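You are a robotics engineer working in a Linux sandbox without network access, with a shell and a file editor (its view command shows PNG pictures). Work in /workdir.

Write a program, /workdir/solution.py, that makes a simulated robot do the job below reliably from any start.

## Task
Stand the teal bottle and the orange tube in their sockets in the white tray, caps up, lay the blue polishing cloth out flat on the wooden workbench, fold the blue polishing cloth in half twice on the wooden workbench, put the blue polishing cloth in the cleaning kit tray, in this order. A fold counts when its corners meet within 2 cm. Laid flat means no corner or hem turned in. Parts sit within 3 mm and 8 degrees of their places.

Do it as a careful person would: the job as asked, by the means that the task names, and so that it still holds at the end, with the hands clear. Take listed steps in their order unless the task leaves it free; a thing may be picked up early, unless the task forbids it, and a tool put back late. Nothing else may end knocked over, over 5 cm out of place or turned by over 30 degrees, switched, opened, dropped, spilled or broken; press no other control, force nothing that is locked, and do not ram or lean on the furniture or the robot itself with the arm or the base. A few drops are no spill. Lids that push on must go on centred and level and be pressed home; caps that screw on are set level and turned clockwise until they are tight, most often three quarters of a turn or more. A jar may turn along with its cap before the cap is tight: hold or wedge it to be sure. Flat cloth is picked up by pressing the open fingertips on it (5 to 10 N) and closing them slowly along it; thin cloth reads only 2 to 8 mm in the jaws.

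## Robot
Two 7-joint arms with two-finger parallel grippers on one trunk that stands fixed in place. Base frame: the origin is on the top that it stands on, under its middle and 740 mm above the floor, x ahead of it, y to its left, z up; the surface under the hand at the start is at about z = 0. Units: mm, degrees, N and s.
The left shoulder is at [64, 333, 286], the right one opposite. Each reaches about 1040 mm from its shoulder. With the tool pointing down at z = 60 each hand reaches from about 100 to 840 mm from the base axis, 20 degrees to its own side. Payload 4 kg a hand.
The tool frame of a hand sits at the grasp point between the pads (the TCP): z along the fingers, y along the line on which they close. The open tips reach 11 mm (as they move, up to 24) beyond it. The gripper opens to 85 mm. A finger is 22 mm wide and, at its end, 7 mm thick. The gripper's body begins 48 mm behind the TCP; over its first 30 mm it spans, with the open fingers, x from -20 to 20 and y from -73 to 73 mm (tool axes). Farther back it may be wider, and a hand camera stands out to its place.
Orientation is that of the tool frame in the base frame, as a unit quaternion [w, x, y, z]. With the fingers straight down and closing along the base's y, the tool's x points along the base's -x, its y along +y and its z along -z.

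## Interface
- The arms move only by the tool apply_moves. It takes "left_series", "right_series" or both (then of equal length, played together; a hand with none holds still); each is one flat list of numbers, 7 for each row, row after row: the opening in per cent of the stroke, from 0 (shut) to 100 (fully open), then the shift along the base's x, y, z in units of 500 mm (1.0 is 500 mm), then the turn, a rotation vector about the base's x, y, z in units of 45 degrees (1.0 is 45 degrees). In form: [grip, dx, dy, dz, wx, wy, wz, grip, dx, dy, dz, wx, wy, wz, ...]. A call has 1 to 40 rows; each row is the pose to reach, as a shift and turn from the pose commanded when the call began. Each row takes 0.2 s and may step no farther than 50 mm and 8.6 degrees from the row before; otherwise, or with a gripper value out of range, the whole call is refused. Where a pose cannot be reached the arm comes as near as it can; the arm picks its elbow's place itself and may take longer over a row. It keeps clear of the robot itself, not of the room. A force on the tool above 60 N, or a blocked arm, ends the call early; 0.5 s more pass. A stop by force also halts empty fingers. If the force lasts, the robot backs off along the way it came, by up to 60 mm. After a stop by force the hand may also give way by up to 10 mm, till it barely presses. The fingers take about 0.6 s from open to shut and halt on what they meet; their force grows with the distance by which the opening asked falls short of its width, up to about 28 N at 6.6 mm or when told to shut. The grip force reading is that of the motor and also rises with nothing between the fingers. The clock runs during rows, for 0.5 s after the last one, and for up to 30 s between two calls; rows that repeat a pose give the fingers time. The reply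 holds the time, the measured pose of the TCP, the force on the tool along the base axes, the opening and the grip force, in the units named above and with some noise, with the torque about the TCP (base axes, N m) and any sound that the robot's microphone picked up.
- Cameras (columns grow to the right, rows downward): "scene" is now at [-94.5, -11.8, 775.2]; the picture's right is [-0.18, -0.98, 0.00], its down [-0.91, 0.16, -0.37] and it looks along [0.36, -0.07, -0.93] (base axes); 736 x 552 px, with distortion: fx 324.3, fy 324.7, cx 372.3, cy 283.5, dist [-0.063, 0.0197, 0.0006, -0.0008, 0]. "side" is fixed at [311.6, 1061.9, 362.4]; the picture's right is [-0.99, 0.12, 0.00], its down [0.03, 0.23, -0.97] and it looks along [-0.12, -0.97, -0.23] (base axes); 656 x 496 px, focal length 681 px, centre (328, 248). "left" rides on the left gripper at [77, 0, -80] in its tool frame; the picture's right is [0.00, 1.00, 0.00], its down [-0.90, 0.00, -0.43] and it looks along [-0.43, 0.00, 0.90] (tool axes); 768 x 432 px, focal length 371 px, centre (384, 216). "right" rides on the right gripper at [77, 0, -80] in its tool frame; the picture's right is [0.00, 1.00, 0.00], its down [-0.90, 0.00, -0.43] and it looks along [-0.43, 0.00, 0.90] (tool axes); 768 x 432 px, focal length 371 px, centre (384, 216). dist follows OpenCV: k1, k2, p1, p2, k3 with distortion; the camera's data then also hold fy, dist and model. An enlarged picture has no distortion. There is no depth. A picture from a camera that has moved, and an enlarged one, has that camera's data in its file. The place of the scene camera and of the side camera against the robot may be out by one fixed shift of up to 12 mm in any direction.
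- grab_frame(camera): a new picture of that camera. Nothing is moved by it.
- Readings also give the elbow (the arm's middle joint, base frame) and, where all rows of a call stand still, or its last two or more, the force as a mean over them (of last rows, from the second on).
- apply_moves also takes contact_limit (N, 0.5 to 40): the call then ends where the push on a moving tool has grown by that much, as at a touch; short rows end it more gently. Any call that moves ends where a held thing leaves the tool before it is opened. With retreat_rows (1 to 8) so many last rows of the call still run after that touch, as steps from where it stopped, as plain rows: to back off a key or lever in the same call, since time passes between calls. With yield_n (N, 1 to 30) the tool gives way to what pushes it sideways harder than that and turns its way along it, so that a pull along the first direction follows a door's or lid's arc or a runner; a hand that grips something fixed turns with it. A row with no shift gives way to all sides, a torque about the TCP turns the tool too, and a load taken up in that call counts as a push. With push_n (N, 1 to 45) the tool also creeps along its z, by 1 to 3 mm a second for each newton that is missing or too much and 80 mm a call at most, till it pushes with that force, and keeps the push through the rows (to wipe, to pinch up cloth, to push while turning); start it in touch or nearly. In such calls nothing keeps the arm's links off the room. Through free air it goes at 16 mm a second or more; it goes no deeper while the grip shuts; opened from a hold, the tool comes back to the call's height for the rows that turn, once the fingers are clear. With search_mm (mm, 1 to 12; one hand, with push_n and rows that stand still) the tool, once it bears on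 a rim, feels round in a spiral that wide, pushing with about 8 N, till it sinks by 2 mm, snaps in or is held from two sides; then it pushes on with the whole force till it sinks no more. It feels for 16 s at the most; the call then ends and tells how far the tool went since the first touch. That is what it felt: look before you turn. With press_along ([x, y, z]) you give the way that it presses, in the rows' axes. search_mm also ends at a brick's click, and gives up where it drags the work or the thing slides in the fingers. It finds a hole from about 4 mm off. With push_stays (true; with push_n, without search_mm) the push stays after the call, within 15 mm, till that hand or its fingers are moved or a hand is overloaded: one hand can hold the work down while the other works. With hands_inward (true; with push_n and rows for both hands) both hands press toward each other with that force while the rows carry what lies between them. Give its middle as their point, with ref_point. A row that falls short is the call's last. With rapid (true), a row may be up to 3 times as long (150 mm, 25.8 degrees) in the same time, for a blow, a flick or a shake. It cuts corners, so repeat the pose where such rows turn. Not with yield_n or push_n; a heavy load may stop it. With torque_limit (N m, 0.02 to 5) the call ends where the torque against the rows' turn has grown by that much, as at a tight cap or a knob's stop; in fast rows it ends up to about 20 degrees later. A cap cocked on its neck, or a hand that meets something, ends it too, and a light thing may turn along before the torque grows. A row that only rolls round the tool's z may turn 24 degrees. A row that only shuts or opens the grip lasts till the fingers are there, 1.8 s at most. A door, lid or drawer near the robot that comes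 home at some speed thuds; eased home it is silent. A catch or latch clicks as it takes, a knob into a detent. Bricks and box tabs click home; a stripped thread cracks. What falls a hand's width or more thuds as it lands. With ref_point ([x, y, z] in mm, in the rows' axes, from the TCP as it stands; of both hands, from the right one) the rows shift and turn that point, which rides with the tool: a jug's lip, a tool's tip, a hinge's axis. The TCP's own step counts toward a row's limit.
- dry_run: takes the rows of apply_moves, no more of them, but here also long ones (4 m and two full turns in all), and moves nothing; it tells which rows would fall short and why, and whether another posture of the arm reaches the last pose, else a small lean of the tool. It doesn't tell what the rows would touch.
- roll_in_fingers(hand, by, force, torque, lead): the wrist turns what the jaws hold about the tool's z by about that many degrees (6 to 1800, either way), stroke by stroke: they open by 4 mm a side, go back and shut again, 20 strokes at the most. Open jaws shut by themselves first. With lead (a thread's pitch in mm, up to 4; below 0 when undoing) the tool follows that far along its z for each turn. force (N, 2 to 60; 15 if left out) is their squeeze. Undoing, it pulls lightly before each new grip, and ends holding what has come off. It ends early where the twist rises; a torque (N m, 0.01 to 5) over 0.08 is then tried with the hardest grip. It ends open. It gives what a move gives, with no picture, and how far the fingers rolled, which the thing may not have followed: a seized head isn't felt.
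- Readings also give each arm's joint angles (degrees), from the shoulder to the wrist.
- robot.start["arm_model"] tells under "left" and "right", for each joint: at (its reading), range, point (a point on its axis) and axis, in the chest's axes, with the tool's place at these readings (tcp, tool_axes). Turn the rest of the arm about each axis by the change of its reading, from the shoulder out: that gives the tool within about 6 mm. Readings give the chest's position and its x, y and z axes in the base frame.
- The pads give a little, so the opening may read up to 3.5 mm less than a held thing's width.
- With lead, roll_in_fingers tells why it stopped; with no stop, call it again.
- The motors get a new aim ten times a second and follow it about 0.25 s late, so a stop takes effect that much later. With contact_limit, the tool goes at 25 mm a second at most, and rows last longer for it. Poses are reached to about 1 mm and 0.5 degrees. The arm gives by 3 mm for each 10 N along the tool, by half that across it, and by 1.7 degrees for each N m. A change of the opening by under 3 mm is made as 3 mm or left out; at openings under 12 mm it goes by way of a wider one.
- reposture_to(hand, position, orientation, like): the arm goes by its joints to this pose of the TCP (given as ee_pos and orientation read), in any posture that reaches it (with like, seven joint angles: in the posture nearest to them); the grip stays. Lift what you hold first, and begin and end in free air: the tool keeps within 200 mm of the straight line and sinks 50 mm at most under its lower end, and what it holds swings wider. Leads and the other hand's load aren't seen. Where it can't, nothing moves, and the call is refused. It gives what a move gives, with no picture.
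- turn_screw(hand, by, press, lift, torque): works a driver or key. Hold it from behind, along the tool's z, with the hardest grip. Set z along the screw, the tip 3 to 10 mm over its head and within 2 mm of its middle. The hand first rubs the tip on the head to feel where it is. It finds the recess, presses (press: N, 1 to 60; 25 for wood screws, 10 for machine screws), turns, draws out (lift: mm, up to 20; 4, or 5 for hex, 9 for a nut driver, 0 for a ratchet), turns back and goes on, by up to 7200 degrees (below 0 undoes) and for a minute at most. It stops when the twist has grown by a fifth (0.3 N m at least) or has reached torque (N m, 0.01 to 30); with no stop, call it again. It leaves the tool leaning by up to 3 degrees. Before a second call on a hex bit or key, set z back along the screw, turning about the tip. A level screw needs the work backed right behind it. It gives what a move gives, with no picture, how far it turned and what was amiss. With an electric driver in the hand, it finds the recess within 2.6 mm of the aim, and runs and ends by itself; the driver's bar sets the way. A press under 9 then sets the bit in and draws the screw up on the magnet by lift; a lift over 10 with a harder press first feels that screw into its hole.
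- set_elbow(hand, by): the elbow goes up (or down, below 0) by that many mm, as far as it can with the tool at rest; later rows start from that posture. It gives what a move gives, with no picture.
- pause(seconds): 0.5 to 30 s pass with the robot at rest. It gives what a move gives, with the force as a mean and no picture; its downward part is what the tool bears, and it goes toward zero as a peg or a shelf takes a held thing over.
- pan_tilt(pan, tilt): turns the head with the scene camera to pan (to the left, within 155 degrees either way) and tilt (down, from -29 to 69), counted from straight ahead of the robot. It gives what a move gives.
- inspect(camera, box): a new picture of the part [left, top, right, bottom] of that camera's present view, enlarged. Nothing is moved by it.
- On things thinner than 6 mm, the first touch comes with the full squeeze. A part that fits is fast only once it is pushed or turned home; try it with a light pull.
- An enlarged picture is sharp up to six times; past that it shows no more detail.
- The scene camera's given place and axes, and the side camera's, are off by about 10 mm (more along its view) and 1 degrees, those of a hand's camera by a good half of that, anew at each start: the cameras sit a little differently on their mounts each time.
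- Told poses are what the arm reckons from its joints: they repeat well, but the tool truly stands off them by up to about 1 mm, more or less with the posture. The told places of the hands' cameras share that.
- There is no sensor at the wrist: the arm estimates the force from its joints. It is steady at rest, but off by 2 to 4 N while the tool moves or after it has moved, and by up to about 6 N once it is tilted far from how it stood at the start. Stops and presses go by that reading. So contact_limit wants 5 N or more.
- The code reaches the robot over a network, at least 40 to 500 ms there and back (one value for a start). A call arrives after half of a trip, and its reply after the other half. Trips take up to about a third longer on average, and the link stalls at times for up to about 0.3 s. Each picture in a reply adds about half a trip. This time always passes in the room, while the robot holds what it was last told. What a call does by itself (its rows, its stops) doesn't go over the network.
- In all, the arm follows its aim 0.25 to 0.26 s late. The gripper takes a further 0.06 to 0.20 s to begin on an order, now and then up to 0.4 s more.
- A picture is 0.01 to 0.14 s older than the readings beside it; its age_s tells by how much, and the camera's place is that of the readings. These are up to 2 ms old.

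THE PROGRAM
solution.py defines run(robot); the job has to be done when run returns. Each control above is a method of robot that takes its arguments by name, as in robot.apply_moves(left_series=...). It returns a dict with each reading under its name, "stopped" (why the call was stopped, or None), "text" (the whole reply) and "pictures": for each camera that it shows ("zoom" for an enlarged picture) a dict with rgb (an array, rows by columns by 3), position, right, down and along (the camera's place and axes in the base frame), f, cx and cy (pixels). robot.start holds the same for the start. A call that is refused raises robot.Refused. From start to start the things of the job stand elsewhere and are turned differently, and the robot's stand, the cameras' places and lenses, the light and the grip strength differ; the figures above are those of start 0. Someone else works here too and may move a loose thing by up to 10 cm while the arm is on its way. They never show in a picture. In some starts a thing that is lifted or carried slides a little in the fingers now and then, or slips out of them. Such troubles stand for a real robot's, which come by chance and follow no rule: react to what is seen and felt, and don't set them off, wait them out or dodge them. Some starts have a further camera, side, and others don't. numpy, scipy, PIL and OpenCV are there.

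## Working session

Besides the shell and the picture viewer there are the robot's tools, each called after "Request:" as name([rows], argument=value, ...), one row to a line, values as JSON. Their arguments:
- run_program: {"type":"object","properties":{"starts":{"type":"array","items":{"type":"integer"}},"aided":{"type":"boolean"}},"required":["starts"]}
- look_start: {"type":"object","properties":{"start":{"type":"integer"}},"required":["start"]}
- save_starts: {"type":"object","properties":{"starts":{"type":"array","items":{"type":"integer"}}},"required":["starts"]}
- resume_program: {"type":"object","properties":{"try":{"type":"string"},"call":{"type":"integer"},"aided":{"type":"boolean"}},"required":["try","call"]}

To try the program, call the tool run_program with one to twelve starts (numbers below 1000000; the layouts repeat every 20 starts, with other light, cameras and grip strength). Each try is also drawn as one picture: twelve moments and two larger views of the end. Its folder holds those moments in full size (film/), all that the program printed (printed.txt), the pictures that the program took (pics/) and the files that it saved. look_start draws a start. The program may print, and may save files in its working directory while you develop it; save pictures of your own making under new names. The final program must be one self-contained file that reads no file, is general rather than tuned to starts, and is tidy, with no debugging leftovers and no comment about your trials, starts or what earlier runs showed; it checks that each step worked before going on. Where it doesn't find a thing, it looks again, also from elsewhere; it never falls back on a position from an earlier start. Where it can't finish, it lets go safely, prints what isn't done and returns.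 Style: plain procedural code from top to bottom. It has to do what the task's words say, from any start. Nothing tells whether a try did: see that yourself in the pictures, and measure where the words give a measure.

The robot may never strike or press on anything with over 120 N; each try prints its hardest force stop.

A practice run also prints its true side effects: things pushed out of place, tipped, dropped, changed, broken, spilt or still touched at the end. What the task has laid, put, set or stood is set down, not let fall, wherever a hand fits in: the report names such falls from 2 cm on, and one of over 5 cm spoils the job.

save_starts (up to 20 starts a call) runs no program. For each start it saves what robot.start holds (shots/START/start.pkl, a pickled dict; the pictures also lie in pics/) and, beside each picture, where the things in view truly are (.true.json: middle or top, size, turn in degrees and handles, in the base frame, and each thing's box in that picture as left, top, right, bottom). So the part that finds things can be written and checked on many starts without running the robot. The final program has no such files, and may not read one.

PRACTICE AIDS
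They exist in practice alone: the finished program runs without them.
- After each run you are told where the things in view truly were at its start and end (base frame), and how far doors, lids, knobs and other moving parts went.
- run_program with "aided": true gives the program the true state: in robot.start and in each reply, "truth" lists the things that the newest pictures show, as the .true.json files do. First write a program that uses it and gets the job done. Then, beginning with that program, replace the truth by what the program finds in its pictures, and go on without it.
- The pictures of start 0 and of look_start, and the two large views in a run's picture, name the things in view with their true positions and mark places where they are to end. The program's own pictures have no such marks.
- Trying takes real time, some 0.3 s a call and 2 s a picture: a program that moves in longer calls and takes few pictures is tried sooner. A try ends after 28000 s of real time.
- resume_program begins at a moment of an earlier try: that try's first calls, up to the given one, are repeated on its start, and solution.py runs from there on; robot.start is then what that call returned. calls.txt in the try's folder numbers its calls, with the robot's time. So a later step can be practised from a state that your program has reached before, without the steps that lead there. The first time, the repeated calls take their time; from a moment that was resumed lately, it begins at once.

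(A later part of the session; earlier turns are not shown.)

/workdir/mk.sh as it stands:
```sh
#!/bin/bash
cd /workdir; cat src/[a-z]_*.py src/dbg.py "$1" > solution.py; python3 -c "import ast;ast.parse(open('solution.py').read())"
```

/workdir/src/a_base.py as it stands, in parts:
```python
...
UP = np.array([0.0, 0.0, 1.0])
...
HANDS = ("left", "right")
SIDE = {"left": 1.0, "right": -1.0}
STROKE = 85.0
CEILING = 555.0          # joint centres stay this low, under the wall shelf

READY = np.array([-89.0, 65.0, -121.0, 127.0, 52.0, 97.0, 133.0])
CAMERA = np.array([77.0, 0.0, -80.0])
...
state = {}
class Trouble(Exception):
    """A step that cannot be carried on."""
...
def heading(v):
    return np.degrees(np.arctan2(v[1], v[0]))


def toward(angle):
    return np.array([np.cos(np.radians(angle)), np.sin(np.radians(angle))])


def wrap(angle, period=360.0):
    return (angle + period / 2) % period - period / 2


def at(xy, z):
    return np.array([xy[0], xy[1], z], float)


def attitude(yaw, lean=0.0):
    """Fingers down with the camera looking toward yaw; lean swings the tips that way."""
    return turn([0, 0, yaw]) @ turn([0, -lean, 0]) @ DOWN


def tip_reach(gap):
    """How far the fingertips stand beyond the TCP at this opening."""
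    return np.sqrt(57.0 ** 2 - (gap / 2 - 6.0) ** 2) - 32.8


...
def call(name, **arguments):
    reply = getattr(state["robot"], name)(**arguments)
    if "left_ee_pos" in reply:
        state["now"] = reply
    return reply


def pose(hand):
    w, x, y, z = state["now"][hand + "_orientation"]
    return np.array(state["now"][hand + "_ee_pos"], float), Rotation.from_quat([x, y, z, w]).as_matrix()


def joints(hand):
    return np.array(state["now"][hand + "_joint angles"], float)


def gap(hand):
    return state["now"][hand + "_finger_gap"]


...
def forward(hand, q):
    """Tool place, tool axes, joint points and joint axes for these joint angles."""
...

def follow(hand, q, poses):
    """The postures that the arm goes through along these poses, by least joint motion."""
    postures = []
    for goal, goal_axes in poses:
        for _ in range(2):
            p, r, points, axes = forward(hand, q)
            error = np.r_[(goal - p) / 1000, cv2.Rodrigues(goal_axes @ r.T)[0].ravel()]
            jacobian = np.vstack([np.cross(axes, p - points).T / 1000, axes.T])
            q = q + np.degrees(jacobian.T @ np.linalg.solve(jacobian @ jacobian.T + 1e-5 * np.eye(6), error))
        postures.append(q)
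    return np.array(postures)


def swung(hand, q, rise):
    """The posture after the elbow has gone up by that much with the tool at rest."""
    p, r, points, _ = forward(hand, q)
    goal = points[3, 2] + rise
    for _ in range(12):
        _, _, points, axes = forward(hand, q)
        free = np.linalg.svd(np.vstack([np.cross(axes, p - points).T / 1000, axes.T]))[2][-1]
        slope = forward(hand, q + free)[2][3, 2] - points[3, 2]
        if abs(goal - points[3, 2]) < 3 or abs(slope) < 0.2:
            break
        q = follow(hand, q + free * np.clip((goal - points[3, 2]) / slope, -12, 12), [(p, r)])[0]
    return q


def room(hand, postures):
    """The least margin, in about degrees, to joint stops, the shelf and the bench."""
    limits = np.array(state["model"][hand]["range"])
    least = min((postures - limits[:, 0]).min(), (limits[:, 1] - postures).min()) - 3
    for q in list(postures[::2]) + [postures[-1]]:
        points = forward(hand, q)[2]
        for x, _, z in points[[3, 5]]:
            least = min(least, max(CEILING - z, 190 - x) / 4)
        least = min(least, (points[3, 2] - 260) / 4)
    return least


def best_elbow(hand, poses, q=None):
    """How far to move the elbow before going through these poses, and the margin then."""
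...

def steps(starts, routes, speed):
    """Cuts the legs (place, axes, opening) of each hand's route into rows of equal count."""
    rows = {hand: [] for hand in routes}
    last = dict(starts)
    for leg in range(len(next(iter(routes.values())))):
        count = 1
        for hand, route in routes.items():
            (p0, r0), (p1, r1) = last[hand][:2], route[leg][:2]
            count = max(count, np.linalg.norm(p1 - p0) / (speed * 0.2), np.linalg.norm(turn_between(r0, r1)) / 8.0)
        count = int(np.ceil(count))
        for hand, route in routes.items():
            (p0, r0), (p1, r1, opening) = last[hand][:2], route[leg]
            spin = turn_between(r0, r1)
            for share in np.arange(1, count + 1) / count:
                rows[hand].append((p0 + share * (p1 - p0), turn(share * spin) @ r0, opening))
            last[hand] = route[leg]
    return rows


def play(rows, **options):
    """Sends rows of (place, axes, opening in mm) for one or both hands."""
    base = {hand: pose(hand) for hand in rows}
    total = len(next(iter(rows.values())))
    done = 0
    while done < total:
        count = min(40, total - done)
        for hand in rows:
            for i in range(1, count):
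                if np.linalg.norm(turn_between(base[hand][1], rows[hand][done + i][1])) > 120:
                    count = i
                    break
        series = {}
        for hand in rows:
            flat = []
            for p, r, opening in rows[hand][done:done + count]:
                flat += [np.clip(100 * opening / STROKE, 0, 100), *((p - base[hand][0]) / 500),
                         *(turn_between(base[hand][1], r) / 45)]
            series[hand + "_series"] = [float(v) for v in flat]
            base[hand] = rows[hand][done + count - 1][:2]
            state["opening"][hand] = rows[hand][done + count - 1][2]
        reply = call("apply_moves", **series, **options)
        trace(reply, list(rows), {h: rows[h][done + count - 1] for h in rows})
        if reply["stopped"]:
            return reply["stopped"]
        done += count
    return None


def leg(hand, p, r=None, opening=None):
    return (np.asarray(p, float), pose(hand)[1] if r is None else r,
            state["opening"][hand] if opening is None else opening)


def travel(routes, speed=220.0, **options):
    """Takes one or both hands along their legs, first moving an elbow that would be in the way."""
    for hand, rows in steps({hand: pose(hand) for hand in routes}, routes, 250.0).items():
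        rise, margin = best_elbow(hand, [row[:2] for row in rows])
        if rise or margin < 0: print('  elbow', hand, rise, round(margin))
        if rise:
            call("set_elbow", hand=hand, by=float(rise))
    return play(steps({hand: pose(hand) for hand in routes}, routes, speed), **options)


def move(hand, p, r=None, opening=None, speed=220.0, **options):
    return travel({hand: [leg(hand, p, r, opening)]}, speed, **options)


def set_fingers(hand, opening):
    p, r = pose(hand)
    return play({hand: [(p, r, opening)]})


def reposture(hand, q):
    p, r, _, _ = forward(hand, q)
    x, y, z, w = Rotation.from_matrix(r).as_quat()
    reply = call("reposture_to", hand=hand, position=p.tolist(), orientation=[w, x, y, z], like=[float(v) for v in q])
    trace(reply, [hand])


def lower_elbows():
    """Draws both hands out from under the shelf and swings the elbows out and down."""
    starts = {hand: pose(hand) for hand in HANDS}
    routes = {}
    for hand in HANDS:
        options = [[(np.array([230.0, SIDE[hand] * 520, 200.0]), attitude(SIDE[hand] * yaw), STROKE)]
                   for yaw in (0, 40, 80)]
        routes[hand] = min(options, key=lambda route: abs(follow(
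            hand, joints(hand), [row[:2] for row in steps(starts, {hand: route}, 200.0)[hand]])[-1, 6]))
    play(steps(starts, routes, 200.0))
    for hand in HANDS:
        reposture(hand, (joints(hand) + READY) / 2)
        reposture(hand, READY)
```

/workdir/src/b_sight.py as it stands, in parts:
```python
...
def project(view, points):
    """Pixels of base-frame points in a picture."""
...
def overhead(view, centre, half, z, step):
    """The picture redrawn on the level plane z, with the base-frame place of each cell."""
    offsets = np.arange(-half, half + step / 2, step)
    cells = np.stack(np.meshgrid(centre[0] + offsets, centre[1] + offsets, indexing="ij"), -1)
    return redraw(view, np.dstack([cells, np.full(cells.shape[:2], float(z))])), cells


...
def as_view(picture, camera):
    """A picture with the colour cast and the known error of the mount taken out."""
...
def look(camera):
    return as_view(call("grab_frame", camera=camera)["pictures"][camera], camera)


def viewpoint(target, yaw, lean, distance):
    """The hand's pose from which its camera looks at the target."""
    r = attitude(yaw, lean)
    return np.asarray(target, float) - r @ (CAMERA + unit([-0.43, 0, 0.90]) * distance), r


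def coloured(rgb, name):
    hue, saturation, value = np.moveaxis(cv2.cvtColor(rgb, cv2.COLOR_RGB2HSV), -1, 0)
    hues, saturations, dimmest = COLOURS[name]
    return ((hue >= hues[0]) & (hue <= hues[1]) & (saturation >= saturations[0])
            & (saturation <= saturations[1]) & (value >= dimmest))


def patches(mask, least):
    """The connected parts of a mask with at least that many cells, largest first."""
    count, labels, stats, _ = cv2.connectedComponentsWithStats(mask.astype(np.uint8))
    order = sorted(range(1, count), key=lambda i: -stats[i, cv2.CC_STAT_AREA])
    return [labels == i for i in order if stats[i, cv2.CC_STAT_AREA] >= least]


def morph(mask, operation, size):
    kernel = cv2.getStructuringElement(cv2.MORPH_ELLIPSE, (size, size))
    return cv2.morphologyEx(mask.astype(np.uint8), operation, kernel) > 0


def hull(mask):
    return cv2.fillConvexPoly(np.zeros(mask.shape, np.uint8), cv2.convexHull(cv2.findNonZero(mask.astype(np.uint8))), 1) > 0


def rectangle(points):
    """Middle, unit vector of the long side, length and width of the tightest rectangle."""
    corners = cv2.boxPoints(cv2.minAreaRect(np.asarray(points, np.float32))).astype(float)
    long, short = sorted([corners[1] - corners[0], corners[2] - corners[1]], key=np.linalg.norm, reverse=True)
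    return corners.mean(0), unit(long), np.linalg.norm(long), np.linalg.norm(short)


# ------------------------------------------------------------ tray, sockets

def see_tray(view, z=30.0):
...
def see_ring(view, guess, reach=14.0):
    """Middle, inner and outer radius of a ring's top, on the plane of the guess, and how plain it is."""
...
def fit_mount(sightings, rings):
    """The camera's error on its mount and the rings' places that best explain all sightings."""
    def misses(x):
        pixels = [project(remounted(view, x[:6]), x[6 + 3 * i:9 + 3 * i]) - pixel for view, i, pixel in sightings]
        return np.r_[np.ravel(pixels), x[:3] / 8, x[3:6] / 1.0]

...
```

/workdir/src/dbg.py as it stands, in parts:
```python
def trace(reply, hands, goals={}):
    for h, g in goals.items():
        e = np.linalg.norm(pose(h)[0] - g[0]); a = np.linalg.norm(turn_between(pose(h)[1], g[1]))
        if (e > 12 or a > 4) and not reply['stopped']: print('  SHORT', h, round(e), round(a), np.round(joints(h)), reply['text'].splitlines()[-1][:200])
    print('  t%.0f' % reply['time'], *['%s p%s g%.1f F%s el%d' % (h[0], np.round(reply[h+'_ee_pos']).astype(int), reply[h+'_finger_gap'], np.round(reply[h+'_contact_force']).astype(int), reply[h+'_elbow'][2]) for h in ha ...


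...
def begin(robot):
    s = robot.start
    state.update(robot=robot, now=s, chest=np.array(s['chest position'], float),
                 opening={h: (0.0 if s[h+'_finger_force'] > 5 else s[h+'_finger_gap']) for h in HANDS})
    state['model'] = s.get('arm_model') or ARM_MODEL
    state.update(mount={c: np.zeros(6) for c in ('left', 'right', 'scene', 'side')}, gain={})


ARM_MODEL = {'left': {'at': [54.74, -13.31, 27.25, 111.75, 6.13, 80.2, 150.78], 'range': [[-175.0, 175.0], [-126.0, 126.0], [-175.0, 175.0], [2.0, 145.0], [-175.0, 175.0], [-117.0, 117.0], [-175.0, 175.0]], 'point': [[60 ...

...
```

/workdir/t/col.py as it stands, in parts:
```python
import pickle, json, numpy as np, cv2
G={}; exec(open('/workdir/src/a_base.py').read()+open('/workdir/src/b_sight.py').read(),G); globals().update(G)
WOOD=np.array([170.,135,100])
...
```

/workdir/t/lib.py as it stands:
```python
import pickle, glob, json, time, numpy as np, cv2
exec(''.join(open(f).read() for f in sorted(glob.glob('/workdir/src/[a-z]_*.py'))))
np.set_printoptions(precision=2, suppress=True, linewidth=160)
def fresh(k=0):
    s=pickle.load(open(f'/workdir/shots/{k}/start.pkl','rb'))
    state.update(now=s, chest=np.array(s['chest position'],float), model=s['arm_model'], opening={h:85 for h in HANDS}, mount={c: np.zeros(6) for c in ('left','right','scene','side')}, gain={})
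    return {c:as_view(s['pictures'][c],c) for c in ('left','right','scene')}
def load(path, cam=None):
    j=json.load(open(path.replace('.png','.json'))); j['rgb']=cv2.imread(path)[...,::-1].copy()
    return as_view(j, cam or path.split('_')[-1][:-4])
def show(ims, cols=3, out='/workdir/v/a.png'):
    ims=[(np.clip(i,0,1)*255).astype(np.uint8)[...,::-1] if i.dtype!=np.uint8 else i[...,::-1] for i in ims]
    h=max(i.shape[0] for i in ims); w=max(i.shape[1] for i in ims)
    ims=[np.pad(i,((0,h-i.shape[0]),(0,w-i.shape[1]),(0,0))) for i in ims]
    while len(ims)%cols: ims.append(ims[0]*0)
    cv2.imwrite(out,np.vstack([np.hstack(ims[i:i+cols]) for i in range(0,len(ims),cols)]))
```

View /workdir/v/a.png

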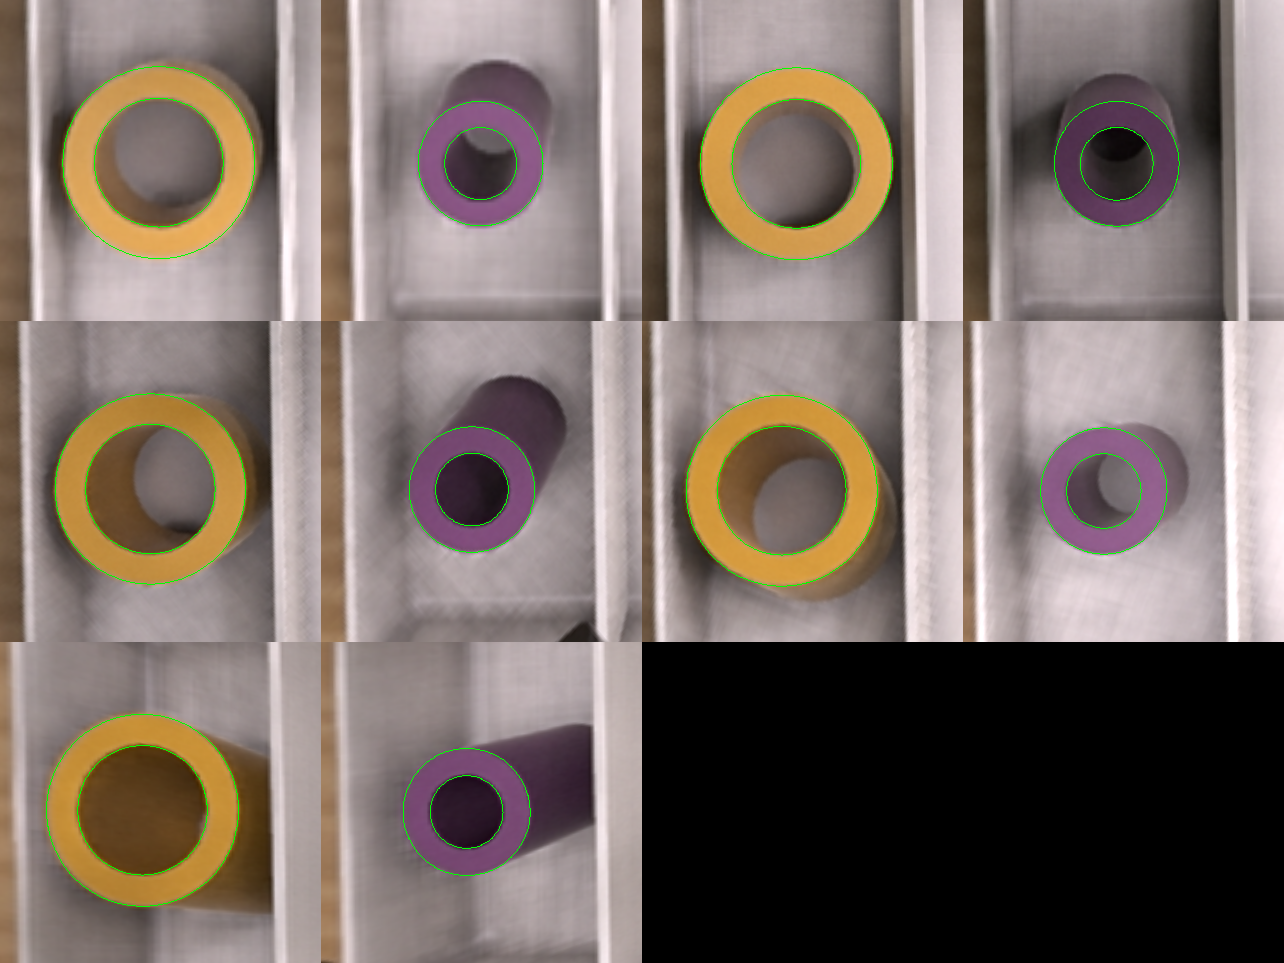

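```bash
cd /workdir && cat > src/c_parts.py <<'EOF'
# ----------------------------------------------------------- bottle and tube

def see_part(view, colour, radius=12.0):
    """A lying part's foot, the way to its white cap, its radius and the length of its coloured body."""
    rgb, cells = overhead(view, view["position"] + 250 * view["axes"][:, 2], 400, radius, 1.0)
    found = patches(morph(morph(coloured(rgb, colour), cv2.MORPH_OPEN, 3), cv2.MORPH_CLOSE, 7), 350)
    found = [rectangle(cells[patch]) for patch in found]
    found = [box for box in found if 12 < box[3] < 55 and 1.7 * box[3] < box[2] < 135]
    if not found:
        return None
    middle, axis, _, width = found[0]
    for _ in range(2):
        rgb, cells = overhead(view, middle, 90, width / 2, 0.4)
        body = cells[hull(patches(morph(morph(coloured(rgb, colour), cv2.MORPH_OPEN, 5), cv2.MORPH_CLOSE, 17), 1)[0])]
        middle, axis, length, width = rectangle(body)
    along, across = (cells - middle) @ axis, np.abs((cells - middle) @ [-axis[1], axis[0]])
    white = coloured(rgb, "white")
    caps = []
    for end in (1, -1):
        strip = (end * along > length / 2 + 1) & (end * along < length / 2 + 9)
        caps.append(white[strip & (across < 5)].mean()
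                    - white[strip & (across > width / 2 + 3) & (across < width / 2 + 9)].mean())
    if max(caps) < 0.3:
        return None
    axis = axis if caps[0] > caps[1] else -axis
    return dict(foot=middle - axis * length / 2, axis=axis, radius=width / 2, length=length)


EOF
cat > t/r2.py <<'EOF'
exec(open('/workdir/t/lib.py').read())
fresh(0)
for m in ([0]*6,[-0.52,-0.66,-1.13,0.03,-0.48,-0.09]):
  state['mount']['right']=np.array(m,float)
  V=[load(f) for f in sorted(glob.glob('/workdir/runs/013_start0/pics/*right.png'))]
  for i,v in enumerate(V):
    for c,L in (('teal',108),('orange',64)):
        p=see_part(v,c)
        if p: print(i,c,p['foot']+p['axis']*L/2,round(heading(p['axis']),1),round(p['radius'],1),round(p['length'],1))
print()
for k in range(20):
    v=fresh(k)['right']; T={t['name']:t for t in json.load(open(f'/workdir/shots/{k}/pics/000_scene.true.json'))['things']}
    for c,L,n in (('teal',108,'teal mist bottle'),('orange',64,'orange swab tube')):
        p=see_part(v,c)
        if p: print(k,c,p['foot']+p['axis']*L/2-T[n]['centre'][:2],round(wrap(heading(p['axis'])-T[n]['yaw']-90),1),round(p['radius'],1),round(p['length'],1))
EOF
python3 t/r2.py
```

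```text
0 orange [ 326.35 -200.75] 90.0 9.4 55.2
5 teal [ 478.61 -206.1 ] 7.1 16.2 86.5
5 orange [ 330.1  -204.32] 90.0 9.2 50.8
6 teal [ 477.37 -207.89] 6.7 16.2 86.7
7 orange [ 329.3  -202.73] 90.0 9.2 51.2
8 teal [ 477.56 -201.67] 7.1 19.3 87.0
8 orange [ 332.25 -206.32] 90.0 9.2 50.8
0 orange [ 325.28 -204.06] 90.0 9.2 54.4
5 teal [ 477.78 -209.05] 7.1 16.3 86.8
5 orange [ 329.13 -207.34] 90.0 9.0 50.8
6 teal [ 477.6  -210.08] 6.8 16.3 87.1
7 orange [ 329.55 -205.38] 90.0 9.4 52.0
8 teal [ 479.58 -207.45] 7.1 19.6 87.8
8 orange [ 333.33 -212.32] 90.0 9.2 51.6

0 teal [2.58 3.13] 1.2 17.2 85.2
1 teal [ 5.39 -0.37] 1.0 17.1 83.2
2 teal [  6.68 -10.68] 1.0 19.2 88.1
3 teal [2.85 5.44] 0.7 18.7 87.3
3 orange [ 3.7  -0.15] 0.0 9.2 51.2
4 teal [ 8.4  -2.92] 1.0 17.4 88.1
5 teal [-5.54  2.07] 0.1 17.2 86.3
6 teal [8.7  4.01] 0.8 17.6 81.4
7 teal [  0.42 -14.2 ] -0.6 18.7 88.0
8 teal [0.04 7.32] 0.4 17.1 81.6
9 teal [-0.49 -2.35] 0.3 17.8 85.4
10 teal [2.09 3.82] 0.9 17.4 87.0
11 teal [ 2.47 -7.62] -0.4 16.6 88.5
12 teal [2.46 3.39] 0.7 16.6 84.6
12 orange [ 4.15 -0.1 ] 0.0 8.8 48.8
13 teal [-9.73 -1.26] 0.2 16.7 95.3
13 orange [-4.45 -9.57] 0.0 9.2 51.6
14 teal [1.9  9.73] 0.8 18.0 85.5
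14 orange [2.43 3.48] 0.0 9.2 50.8
15 teal [ 0.7 -9.9] 0.0 19.0 88.0
16 teal [-1.03  0.24] 0.3 17.5 87.6
16 orange [ 0.82 -4.38] 0.0 9.0 50.4
17 teal [8.05 3.3 ] 1.2 17.6 84.0
17 orange [ 8.32 -1.9 ] 0.0 8.8 50.4
18 teal [-4.4   1.11] -0.5 17.7 87.3
19 teal [-0.33 -2.78] -1.0 17.6 91.2
19 orange [-1.23 -8.38] 0.0 9.2 51.6
```

```bash
cd /workdir && cat > t/k1.py <<'EOF'
exec(open('/workdir/t/lib.py').read())
fresh(0)
def path(hand,q,legs):
    p,r=forward(hand,q)[:2]
    return [x[:2] for x in steps({hand:(p,r)},{hand:[(np.array(a,float),b,0) for a,b in legs]},250)[hand]]
def go(hand,q,legs):
    P=path(hand,q,legs); rise,m=best_elbow(hand,P,q)
    Q=follow(hand,swung(hand,q,rise) if rise else q,P); return Q[-1],rise,m
h='right'
for name,G_,yg,L,sock,zg in (('bottle',(480,-210),-175,30,(300,-487),62),('tube',(330,-195),-90,20,(390,-486),46)):
    q=READY
    q,r1,m1=go(h,q,[((*G_,150),attitude(yg/2)),((*G_,150),attitude(yg,L))])
    q,r2,m2=go(h,q,[((*G_,35),attitude(yg,L)),((*G_,150),attitude(yg,L))])
    print(name,np.round(q),r1,round(m1),r2,round(m2))
    for yf in range(-330,121,30):
        legs=[]
        for s in (1/3,2/3,1):
            legs.append((at(np.array(G_)+(np.array(sock)-G_)*s,170),attitude(yg+(yf-yg)*s,L-90*s)))
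        legs.append((at(sock,zg+8),attitude(yf,L-90)))
        qq,r,m=go(h,q,legs)
        print('  ',yf,'tips',wrap(yf+180),r,round(m),np.round(qq),np.round(forward(h,qq)[2][3]))
EOF
python3 t/k1.py
```

```text
bottle [-12.  62. -60.  69.  33.  99. -39.] -100 3 0 15
   -330 tips -150.0 -50 -18 [ -19.   61.  -25.  100.   41.   90. -183.] [ 404. -453.  494.]
   -300 tips -120.0 0 -20 [  -1.   56.  -17.  118.   53.   76. -183.] [ 406. -341.  526.]
   -270 tips -90.0 100 -22 [  50.   60.   34.  141.   62.   27. -179.] [301. -54. 493.]
   -240 tips -60.0 0 -71 [  18.   85.  -27.  164.   97.   96. -243.] [ 460. -206.  328.]
   -210 tips -30.0 50 -198 [-370. -198.  -29.  175.  173.  226. -165.] [ 193. -359. -112.]
   -180 tips 0.0 0 -19 [-114.   72.  -19.  158.   59.  -47.   63.] [-107. -692.  421.]
   -150 tips 30.0 50 -17 [-131.   82.  -63.  134.   31.   24.   85.] [-219. -638.  352.]
   -120 tips 60.0 50 -18 [-116.   87.  -72.  113.   29.   58.   94.] [-135. -702.  315.]
   -90 tips 90.0 50 -15 [-97.  88. -74.  96.  29.  84. 105.] [  -4. -746.  306.]
   -60 tips 120.0 50 -20 [-79.  89. -74.  84.  34. 103. 117.] [ 130. -745.  302.]
   -30 tips 150.0 50 -17 [-63.  89. -74.  81.  41. 116. 128.] [ 240. -710.  302.]
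   0 tips -180.0 50 -19 [-51.  88. -74.  86.  51. 123. 139.] [ 319. -661.  304.]
   30 tips -150.0 50 -18 [-40.  87. -73.  99.  60. 125. 146.] [ 373. -610.  312.]
   60 tips -120.0 50 -18 [-31.  86. -70. 117.  67. 125. 149.] [ 415. -553.  322.]
   90 tips -90.0 50 -17 [-19.  86. -65. 138.  74. 122. 145.] [ 453. -475.  324.]
   120 tips -60.0 0 -25 [  0. 106. -63. 163.  63. 133. 108.] [ 466. -339.  175.]
tube [ -7.  58. -88. 116.  56.  95. -14.] -150 -3 -50 10
   -330 tips -150.0 -100 -13 [ -17.   78.  -33.   72.   49.  115. -180.] [ 450. -458.  380.]
   -300 tips -120.0 -100 -12 [ -11.   74.  -37.   94.   65.  108. -184.] [ 455. -417.  403.]
   -270 tips -90.0 100 -18 [-115.  -95. -109.  119.  -29.   33.  -86.] [222.  57. 244.]
   -240 tips -60.0 100 -23 [ 10.  77. -20. 145. -78. -98. -35.] [ 464. -263.  384.]
   -210 tips -30.0 50 -325 [ 153.  203. -393.  186.  413. -439. -472.] [ 204. -397. -104.]
   -180 tips 0.0 100 -18 [-96.  87. -22. 152.  55. -65.  66.] [   9. -747.  311.]
   -150 tips 30.0 150 -6 [-111.   82.  -47.  127.  -41.   20.  157.] [ -97. -715.  351.]
   -120 tips 60.0 150 -4 [-93.  76. -42. 102. -16.  56. 136.] [  33. -736.  393.]
   -90 tips 90.0 150 -4 [-76.  80. -43.  78.  -3.  85. 133.] [ 156. -732.  365.]
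   -60 tips 120.0 150 -5 [-58.  85. -45.  59.   9. 109. 139.] [ 276. -689.  330.]
   -30 tips 150.0 150 -17 [-42.  87. -46.  49.  25. 124. 152.] [ 366. -618.  310.]
   0 tips -180.0 150 -21 [-31.  86. -47.  54.  43. 127. 166.] [ 417. -551.  317.]
   30 tips -150.0 150 -16 [-23.  83. -47.  72.  57. 123. 173.] [ 441. -499.  343.]
   60 tips -120.0 150 -14 [-16.  79. -46.  94.  69. 116. 173.] [ 454. -452.  372.]
   90 tips -90.0 150 -12 [ -9.  77. -44. 119.  83. 111. 166.] [ 463. -404.  383.]
   120 tips -60.0 150 -15 [ -3.  84. -35. 144. 101. 117. 149.] [ 477. -356.  333.]
```

```bash
cd /workdir && python3 - <<'EOF'
p='/workdir/src/a_base.py'; s=open(p).read()
a=s.index("def room(hand"); b=s.index("def steps(")
s=s[:a]+'''def room(hand, q):
    """A posture's margin, in about degrees, to joint stops, the shelf, the wall and the bench."""
    limits = np.array(state["model"][hand]["range"])
    points = forward(hand, q)[2]
    margins = [(q - limits[:, 0]).min() - 3, (limits[:, 1] - q).min() - 3, (points[3, 2] - 200) / 4]
    for x, _, z in points[[3, 5]]:
        margins += [max(CEILING - z, 190 - x) / 4, (WALL - x) / 4]
    return min(margins)


def best_elbow(hand, q, poses):
    """The elbow shift after which the arm gets farthest along these poses, and its postures that far."""
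    least = min(0.0, room(hand, q) - 1)
    best = (0, [])
    for rise in (0, -50, 50, -100, 100, -150, 150):
        posture, postures = swung(hand, q, rise), []
        if room(hand, posture) < least:
            continue
        for goal in poses:
            posture = follow(hand, posture, goal)
            if room(hand, posture) < least:
                break
            postures.append(posture)
        if len(postures) > len(best[1]):
            best = (rise, postures)
        if len(postures) == len(poses):
            break
    return best


def end_posture(hand, route):
    """The posture in which the arm would end this route, or None if it has no way along it."""
    q = joints(hand)
    poses = steps({hand: pose(hand)}, {hand: route}, 220.0)[hand]
    while poses:
        postures = best_elbow(hand, q, poses)[1]
        if not postures:
            return None
        q, poses = postures[-1], poses[len(postures):]
    return q


'''+s[b:]
a=s.index("def follow("); b=s.index("def swung(")
s=s[:a]+'''def follow(hand, q, goal):
    """The posture in which the arm reaches a nearby pose with the least joint motion."""
    for _ in range(2):
        p, r, points, axes = forward(hand, q)
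        error = np.r_[(goal[0] - p) / 1000, cv2.Rodrigues(goal[1] @ r.T)[0].ravel()]
        jacobian = np.vstack([np.cross(axes, p - points).T / 1000, axes.T])
        q = q + np.degrees(jacobian.T @ np.linalg.solve(jacobian @ jacobian.T + 1e-5 * np.eye(6), error))
    return q


'''+s[b:]
s=s.replace("-12, 12), [(p, r)])[0]","-12, 12), (p, r))")
a=s.index("def travel("); b=s.index("def move(")
s=s[:a]+'''def travel(routes, speed=220.0, **options):
    """Takes one or both hands along their legs, moving an elbow where it would be in the way."""
    rows = steps({hand: pose(hand) for hand in routes}, routes, speed)
    while any(rows.values()):
        plans = {hand: best_elbow(hand, joints(hand), rows[hand]) for hand in rows}
        count = min(len(postures) for _, postures in plans.values())
        if count == 0:
            raise Trouble("an arm has no way to its next pose")
        for hand, (rise, _) in plans.items():
            if rise:
                print('  elbow', hand, rise, count, len(rows[hand])) #DBG
                call("set_elbow", hand=hand, by=float(rise))
        stopped = play({hand: rows[hand][:count] for hand in rows}, **options)
        if stopped:
            return stopped
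        rows = {hand: rows[hand][count:] for hand in rows}
    return None


'''+s[b:]
a=s.index("def lower_elbows(")
s=s[:a]+'''def lower_elbows():
    """Draws both hands out from under the shelf and swings the elbows out and down."""
    starts = {hand: pose(hand) for hand in HANDS}

    def wrist_roll(hand, route):
        q = joints(hand)
        for row in steps(starts, {hand: route}, 200.0)[hand]:
            q = follow(hand, q, row)
        return abs(q[6])

    routes = {}
    for hand in HANDS:
        options = [[(np.array([230.0, SIDE[hand] * 520, 200.0]), attitude(SIDE[hand] * yaw), STROKE)]
                   for yaw in (0, 40, 80)]
        routes[hand] = min(options, key=lambda route: wrist_roll(hand, route))
    play(steps(starts, routes, 200.0))
    for hand in HANDS:
        reposture(hand, (joints(hand) + READY) / 2)
        reposture(hand, READY)


'''
s=s.replace("CEILING = 555.0          # joint centres stay this low, under the wall shelf\n","CEILING = 555.0          # joint centres stay this low, under the wall shelf\nWALL = 640.0             # and this near, clear of the wall behind the bench\n")
s=s.replace('''        trace(reply, list(rows), {h: rows[h][done + count - 1] for h in rows})''','''        trace(reply, list(rows), {h: rows[h][done + count - 1] for h in rows}) #DBG''').replace("    trace(reply, [hand])","    trace(reply, [hand]) #DBG")
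open(p,'w').write(s)
EOF
cat > t/k1.py <<'EOF'
exec(open('/workdir/t/lib.py').read())
fresh(0)
def setq(h,q):
    p,r,P,A=forward(h,q); x,y,z,w=Rotation.from_matrix(r).as_quat()
    state['now'].update({h+'_joint angles':q,h+'_ee_pos':p,h+'_orientation':[w,x,y,z]})
h='right'
for name,G_,yg,L,sock,zg in (('bottle',(480,-210),-175,25,(300,-487),62),('bottle',(560,-150),-205,5,(300,-487),62),('tube',(330,-195),-90,20,(390,-486),46),('tube',(250,-120),-60,20,(390,-486),46)):
    setq(h,READY); t=time.time()
    q=end_posture(h,[leg(h,(*G_,150),attitude(yg/2)),leg(h,(*G_,150),attitude(yg,L)),leg(h,(*G_,35),attitude(yg,L)),leg(h,(*G_,150),attitude(yg,L))])
    print(name,q,time.time()-t); setq(h,q)
    for yf in range(-180,-29,15):
        legs=[]
        for s in (1/3,2/3,1):
            legs.append(leg(h,at(np.array(G_)+(np.array(sock)-G_)*min(1,1.5*s),190),attitude(yg+(yf-yg)*s,L-90*s*s)))
        legs.append(leg(h,at(sock,zg+8),attitude(yf,L-90))); t=time.time()
        qq=end_posture(h,legs)
        print('  ',yf,'tips',wrap(yf+180),None if qq is None else (np.round(qq),np.round(forward(h,qq)[2][3]),round(room(h,qq))),round(time.time()-t,1))
EOF
python3 t/k1.py
```

```text
bottle [-10.57  54.43 -50.41  74.52  27.25  90.35 -34.14] 0.018483638763427734
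   -180 tips 0.0 None 0.1
   -165 tips 15.0 None 0.1
   -150 tips 30.0 (array([-137.,   97.,  -72.,  131.,   49.,   36.,   68.]), array([-254., -606.,  239.]), 10) 0.1
   -135 tips 45.0 (array([-129.,   98.,  -76.,  121.,   40.,   52.,   80.]), array([-209., -650.,  236.]), 9) 0.1
   -120 tips 60.0 (array([-119.,  103.,  -84.,  110.,   40.,   70.,   82.]), array([-151., -684.,  201.]), 0) 0.1
   -105 tips 75.0 (array([-109.,   99.,  -82.,  101.,   35.,   80.,   92.]), array([ -84., -721.,  225.]), 6) 0.1
   -90 tips 90.0 (array([-98.,  97., -81.,  93.,  33.,  90., 100.]), array([ -11., -743.,  242.]), 10) 0.1
   -75 tips 105.0 (array([-89., 103., -90.,  86.,  39., 106.,  99.]), array([  59., -742.,  199.]), 0) 0.0
   -60 tips 120.0 (array([-79.,  96., -81.,  81.,  36., 110., 112.]), array([ 130., -743.,  248.]), 4) 0.1
   -45 tips 135.0 (array([-62.,  77., -47.,  78.,  21., 104., 143.]), array([ 244., -696.,  385.]), 10) 0.1
   -30 tips 150.0 (array([-45.,  69., -25.,  78.,  15., 103., 164.]), array([ 335., -611.,  436.]), 8) 0.1
bottle [-12.    57.9  -66.88  76.02  47.6   79.83 -77.55] 0.0426938533782959
   -180 tips 0.0 None 0.1
   -165 tips 15.0 None 0.1
   -150 tips 30.0 (array([-135.,   96.,  -50.,  121.,   -1.,   40.,  131.]), array([-244., -618.,  245.]), 11) 0.1
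   -135 tips 45.0 (array([-128.,   99.,  -59.,  111.,   10.,   56.,  117.]), array([-201., -654.,  224.]), 6) 0.1
   -120 tips 60.0 (array([-118.,  101.,  -65.,  100.,   14.,   71.,  112.]), array([-141., -692.,  210.]), 3) 0.1
   -105 tips 75.0 (array([-105.,   97.,  -62.,   90.,   11.,   84.,  118.]), array([ -55., -732.,  239.]), 10) 0.1
   -90 tips 90.0 (array([-94.,  99., -65.,  81.,  14.,  97., 117.]), array([  18., -745.,  228.]), 7) 0.1
   -75 tips 105.0 (array([-85., 102., -72.,  73.,  21., 110., 114.]), array([  87., -742.,  203.]), 1) 0.1
   -60 tips 120.0 None 0.1
   -45 tips 135.0 None 0.1
   -30 tips 150.0 None 0.1
tube [ -6.56  50.91 -81.01 115.64  53.01  87.31  -8.27] 0.07765007019042969
   -180 tips 0.0 None 0.1
   -165 tips 15.0 None 0.0
   -150 tips 30.0 None 0.0
   -135 tips 45.0 None 0.0
   -120 tips 60.0 (array([-66.,  65.,  -0., 103., -51.,  77., 170.]), array([ 210., -679.,  467.]), 2) 0.0
   -105 tips 75.0 (array([-95.,  96., -73.,  89.,  23.,  74., 103.]), array([  13., -746.,  247.]), 12) 0.1
   -90 tips 90.0 (array([-85.,  99., -77.,  78.,  27.,  90., 105.]), array([  85., -746.,  229.]), 7) 0.1
   -75 tips 105.0 (array([-74.,  97., -76.,  67.,  27., 103., 112.]), array([ 162., -735.,  238.]), 10) 0.1
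   -60 tips 120.0 None 0.1
   -45 tips 135.0 None 0.0
   -30 tips 150.0 None 0.0
tube [ 14.4   54.82 -88.73 120.91  55.94  91.58  -9.39] 0.08032512664794922
   -180 tips 0.0 None 0.1
   -165 tips 15.0 None 0.0
   -150 tips 30.0 None 0.1
   -135 tips 45.0 None 0.1
   -120 tips 60.0 (array([-106.,   99.,  -75.,  101.,   28.,   59.,   93.]), array([ -63., -728.,  223.]), 6) 0.1
   -105 tips 75.0 (array([-95.,  96., -73.,  89.,  23.,  74., 103.]), array([  13., -746.,  246.]), 12) 0.1
   -90 tips 90.0 (array([-86., 101., -82.,  78.,  30.,  92., 102.]), array([  81., -744.,  211.]), 3) 0.1
   -75 tips 105.0 (array([-75.,  99., -79.,  67.,  29., 104., 110.]), array([ 160., -735.,  227.]), 7) 0.1
   -60 tips 120.0 None 0.0
   -45 tips 135.0 None 0.0
   -30 tips 150.0 None 0.0
```

```bash
cd /workdir && python3 - <<'EOF'
p='/workdir/src/b_sight.py'; s=open(p).read()
s=s.replace('''# ------------------------------------------------------------ tray, sockets
''','''def view_from(target, yaw, lean, distance):
    """Takes the right hand to a viewpoint, at a safe height, and looks."""
    p, r = viewpoint(target, yaw, lean, distance)
    swing("right", p, yaw, lean)
    return look("right")


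def search(see, first=None):
    """Looks over the bench with the right hand until something is seen."""
    places = [(380, -230), (360, -450), (380, 0), (520, -300), (330, -660), (220, -170), (520, -50)]
    for place in ([] if first is None else [first]) + places:
        try:
            found = see(view_from(at(place, 0), 0, -10, 350))
        except Trouble:
            continue
        if found is not None:
            return found
    return None


# ------------------------------------------------------------ tray, sockets
''')
s=s.replace('''        return np.r_[np.ravel(pixels), x[:3] / 8, x[3:6] / 1.0]''','''        return np.r_[np.ravel(pixels), x[:3] / 8, x[3:6] / 1.0]''')
s+='''def survey_tray(first=None):
    """Finds the tray and its sockets, and from several views of them the right camera's error."""
    for _ in range(3):
        found = search(see_tray, (360, -420) if first is None else first)
        if found is None:
            break
        rings = [at(ring, 30) for ring in found[1]]
        middle = at(np.mean(rings, 0), 0)
        sightings = []
        for yaw, lean, distance, aside in ((0, -20, 230, 90), (0, -5, 240, -110), (-55, -30, 220, 0), (-115, -5, 240, 40)):
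            view = view_from(middle + at(aside * toward(yaw + 90), 0), yaw, lean, distance)
            for i, guess in enumerate(rings):
                top, _, _, plainness = see_ring(view, guess)
                print('  ring', i, np.round(top, 1), round(plainness, 2)) #DBG
                if plainness > 1.6:
                    sightings.append((view, i, project(view, top)))
        if len(sightings) >= 7:
            error, rings, misses = fit_mount(sightings, rings)
            print('  mount', np.round(error, 2), np.round(rings, 1).tolist(), np.round(misses.max(), 2)) #DBG
            if misses.max() < 2.0:
                state["mount"]["right"] = error
                return list(rings)
        first = middle[:2]
    raise Trouble("the tray's sockets were not found")


'''
open(p,'w').write(s)

p='/workdir/src/a_base.py'; s=open(p).read()
s=s.replace('''def set_fingers(''','''def yaw_of(hand):
    """The hand's yaw, counted through whole turns as its wrist has rolled."""
    yaw = heading(pose(hand)[1][:, 1]) - 90
    rolled = SIDE[hand] * (88 - joints(hand)[6])
    return rolled + wrap(yaw - rolled)


def swing(hand, p, yaw, lean, opening=STROKE):
    """Takes a hand to a pose high over the bench, turning it the way that its wrist allows."""
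    start, now = pose(hand)[0], yaw_of(hand)
    route = []
    if abs(yaw - now) > 100:
        route.append(leg(hand, at((start + p) / 2, max(start[2], p[2], 170)), attitude((now + yaw) / 2), opening))
    elif np.linalg.norm((p - start)[:2]) > 120 and min(start[2], p[2]) < 170:
        route.append(leg(hand, at((start + p) / 2, 200), attitude((now + yaw) / 2, lean), opening))
    return travel({hand: route + [leg(hand, p, attitude(yaw, lean), opening)]})


def set_fingers(''')
open(p,'w').write(s)

p='/workdir/src/c_parts.py'; s=open(p).read()
s=s.replace('''        middle, axis, length, width = rectangle(body)
''','''        middle, axis, length, width = rectangle(body)
    axis = np.linalg.svd(body - body.mean(0), full_matrices=False)[2][0]
''')
s+='''def pick_part(colour):
    """Grips the lying part across its body, the camera on the cap's side. Gives how it is held."""
    part = search(lambda view: see_part(view, colour))
    for _ in range(4):
        if part is None:
            return None
        middle = part["foot"] + part["axis"] * part["length"] / 2
        yaw = wrap(heading(-part["axis"]) + 110) - 110
        seen, part = part, see_part(view_from(at(middle, 0), yaw, -20, 200), colour)
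        print('  part', part) #DBG
        if part is not None and np.linalg.norm(part["foot"] - seen["foot"]) < 25 and part["axis"] @ seen["axis"] > 0.9:
            break
    yaw += wrap(heading(-part["axis"]) - yaw)
    radius, height = part["radius"], max(40.0, 0.62 * part["length"])
    spot = at(part["foot"] + height * part["axis"], radius)
    lean = float(np.clip((WALL - 25 - spot[0]) / 5.4, 3, 20)) if part["axis"][0] > 0.5 else 20.0
    r = attitude(yaw, lean)
    beyond = tip_reach(2 * radius) - (radius - 1.5 - 11 * np.sin(np.radians(lean))) / np.cos(np.radians(lean))
    grasp = spot - beyond * r[:, 2]
    opening = 2 * radius + 26
    move("right", grasp + UP * (2 * radius + 12), r, opening)
    if move("right", grasp, r, opening, contact_limit=10):
        move("right", grasp + UP * 80)
        return None
    set_fingers("right", 0)
    if abs(gap("right") - 2 * radius + 1) > 4.5:
        set_fingers("right", opening)
        move("right", grasp + UP * 80)
        return None
    look("right") #DBG
    return dict(spot=spot, yaw=yaw, lean=lean, beyond=beyond, height=height, radius=radius)


def upright_pose(held, foot, yaw):
    """The hand's pose that stands the held part with its foot at that place."""
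    r = attitude(yaw, held["lean"] - 90)
    return foot + UP * held["height"] - held["beyond"] * r[:, 2], r


def seat_part(held, socket):
    """Carries the held part over its socket, turns it upright and lowers it in. True if it went in."""
    move("right", pose("right")[0] + UP * 110)
    for yaw in (-105, -90, -120, -75):
        route = [leg("right", at(held["spot"] + (socket - held["spot"]) * min(1, 1.5 * share), 190),
                     attitude(held["yaw"] + (yaw - held["yaw"]) * share, held["lean"] - 90 * share ** 2))
                 for share in (1 / 3, 2 / 3, 1)] + [leg("right", *upright_pose(held, socket + UP * 15, yaw))]
        if end_posture("right", route) is not None:
            break
    travel({"right": route})
    look("right") #DBG
    seated = upright_pose(held, at(socket, 4), yaw)
    move("right", seated[0], seated[1], contact_limit=6)
    if pose("right")[0][2] > seated[0][2] + 6:
        play({"right": [(*pose("right"), 0)] * 2}, push_n=10, search_mm=6, press_along=[0, 0, -1])
        print(state['now']['text'][-500:]) #DBG
    print('  left', np.round(pose("right")[0] - seated[0], 1)) #DBG
    look("right") #DBG
    if pose("right")[0][2] > seated[0][2] + 13:
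        return False
    set_fingers("right", 2 * held["radius"] + 18)
    p, r = pose("right")
    back = p - 45 * r[:, 2] + UP * 10
    travel({"right": [leg("right", back), leg("right", at(back, 190)), leg("right", at(socket, 210), attitude(yaw + 20, -20), STROKE)]})
    return True


'''
open(p,'w').write(s)
p='/workdir/src/dbg.py'; s=open(p).read()
s=s.replace("gain={})\n","gain={})\n    for c, pic in s.get('pictures', {}).items():\n        if c in ('left', 'right', 'scene'): as_view(pic, c)\n")
open(p,'w').write(s)
EOF
cat > t/p2.py <<'EOF'


def run(robot):
    begin(robot)
    if robot.start['time'] < 1: lower_elbows()
    rings = survey_tray()
    for colour, ring in (('orange', rings[1]), ('teal', rings[0])):
        held = pick_part(colour)
        print(held)
        if not held: continue
        if not seat_part(held, ring): return
    view_from(at(np.mean(rings, 0), 0), -40, -10, 300)
EOF
./mk.sh t/p2.py
```

```text
(no output)
```

Request:
run_program(starts=[0])

```text
start 0: the program ran to its end; ended at 126 s after 63 calls; force stops 0; side effects: none; picture: runs/014_start0/film.png
truly, at the start (base frame, mm): teal mist bottle middle [478.0, -210.0, 16.0], turned -84.0 degrees; orange swab tube middle [330.0, -205.0, 9.0], turned 0.0 degrees; blue polishing cloth middle [364.0, 90.0, 16.0], its own corners [[296.0, 162.0, 13.0], [351.0, 89.0, 1.0], [385.0, -76.0, 1.0], [431.0, 176.0, 1.0]], 36% lying open; wooden workbench top [339.0, -135.0, 0.0], turned 90.0 degrees; cleaning kit tray top [340.0, -353.0, 4.0], turned 90.0 degrees; cleaning kit tray middle [340.0, -385.0, 15.0], turned -90.0 degrees
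truly, at the end (base frame, mm): teal mist bottle middle [300.0, -487.0, 58.0], turned -13.0 degrees; orange swab tube middle [389.0, -487.0, 36.0], turned -13.0 degrees; blue polishing cloth middle [364.0, 90.0, 16.0], its own corners [[296.0, 162.0, 13.0], [351.0, 89.0, 1.0], [385.0, -76.0, 1.0], [431.0, 176.0, 1.0]], 36% lying open; wooden workbench top [339.0, -135.0, 0.0], turned 90.0 degrees; cleaning kit tray top [340.0, -353.0, 4.0], turned 90.0 degrees; cleaning kit tray middle [340.0, -385.0, 15.0], turned -90.0 degrees; purple t-shirt middle [469.0, -717.0, 44.0], its own corners (two of the hem, then the upper outer ends) [[562.0, -709.0, 4.0], [458.0, -736.0, 2.0], [549.0, -589.0, 12.0], [537.0, -777.0, 1.0]], the middle of its top edge [358.0, -686.0, 4.0], 12% lying open
[ 391.1 -488.2   30. ] 3.1
  mount [-1.   -1.16  1.35  0.07 -0.36  0.67] [[299.5, -486.9, 27.7], [389.2, -486.8, 27.3]] 0.15
  elbow right -50 16 16
  t45 r p[ 348 -230  245] g85.3 F[-1  0  0] el509 
  t49 r p[ 329 -238   97] g85.3 F[0 1 0] el538 
  part {'foot': array([ 329.60268266, -237.75418975]), 'axis': array([-0.00552645,  0.99998473]), 'radius': np.float64(9.0), 'length': np.float64(50.79998779296875)}
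  elbow right -50 5 5
  t53 r p[ 329 -191   58] g43.9 F[-1  2  0] el538 
  t55 r p[ 329 -191   28] g43.9 F[-1  2  3] el516 
  t56 r p[ 329 -191   28] g18.7 F[-1  2  2] el517 
{'spot': array([ 329.38162455, -197.75480059,    9.        ]), 'yaw': np.float64(-89.68335596747204), 'lean': 20.0, 'beyond': np.float64(20.143337166389717), 'height': 40.0, 'radius': np.float64(9.0)}
  elbow right -50 3 3
  t60 r p[ 329 -191  138] g18.7 F[0 2 0] el546 
  elbow right -50 11 18
  t64 r p[ 389 -487  191] g18.7 F[1 1 1] el254 
  elbow right 150 6 7
  t68 r p[ 386 -499  123] g18.7 F[1 2 1] el213 
  elbow right 50 1 1
  t71 r p[ 384 -506   88] g18.7 F[4 0 2] el240 
  t74 r p[ 384 -504   52] g18.7 F[4 0 1] el219 
  left [-0.4  0.7  0.7]
  t76 r p[ 384 -504   52] g36.4 F[3 1 1] el220 
  t79 r p[ 389 -488  210] g84.7 F[2 4 0] el528 
  elbow right -50 11 11
  t84 r p[ 348 -230  246] g84.7 F[0 0 0] el524 
  elbow right -100 9 23
  t89 r p[ 387 -224  246] g84.7 F[-1  3  0] el569 
  elbow right -100 14 14
  t95 r p[ 440 -214   98] g84.7 F[-1  1  2] el567 
  part {'foot': array([ 420.20053254, -215.77950324]), 'axis': array([0.99467282, 0.10308241]), 'radius': np.float64(16.110981308942762), 'length': np.float64(87.22337971205486)}
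  t98 r p[ 478 -210   71] g58.8 F[-2  2  1] el437 
  t100 r p[ 478 -210   27] g58.8 F[2 2 0] el413 
  t102 r p[ 477 -209   28] g31.6 F[1 4 2] el413 
{'spot': array([ 473.99094201, -210.20496146,   16.11098131]), 'yaw': np.float64(-174.08330263908383), 'lean': 20.0, 'beyond': np.float64(11.75105200941882), 'height': np.float64(54.07849542147402), 'radius': np.float64(16.110981308942762)}
  t104 r p[ 478 -210  138] g31.6 F[-1  1  0] el473 
  t108 r p[ 299 -487  190] g31.6 F[1 2 0] el215 
  elbow right 150 4 7
  t112 r p[ 300 -487  189] g31.6 F[ 3  2 -1] el206 
  elbow right 100 3 3
  t115 r p[ 297 -497  100] g31.6 F[3 1 1] el249 
  t118 r p[ 296 -498   62] g31.6 F[2 2 2] el222 
  left [-0.2 -0.3  0. ]
  t120 r p[ 296 -498   62] g50.3 F[3 1 2] el221 
  t123 r p[ 300 -487  210] g85.3 F[0 0 2] el532 
  t125 r p[ 330 -475  197] g85.3 F[-2  2  1] el512
```

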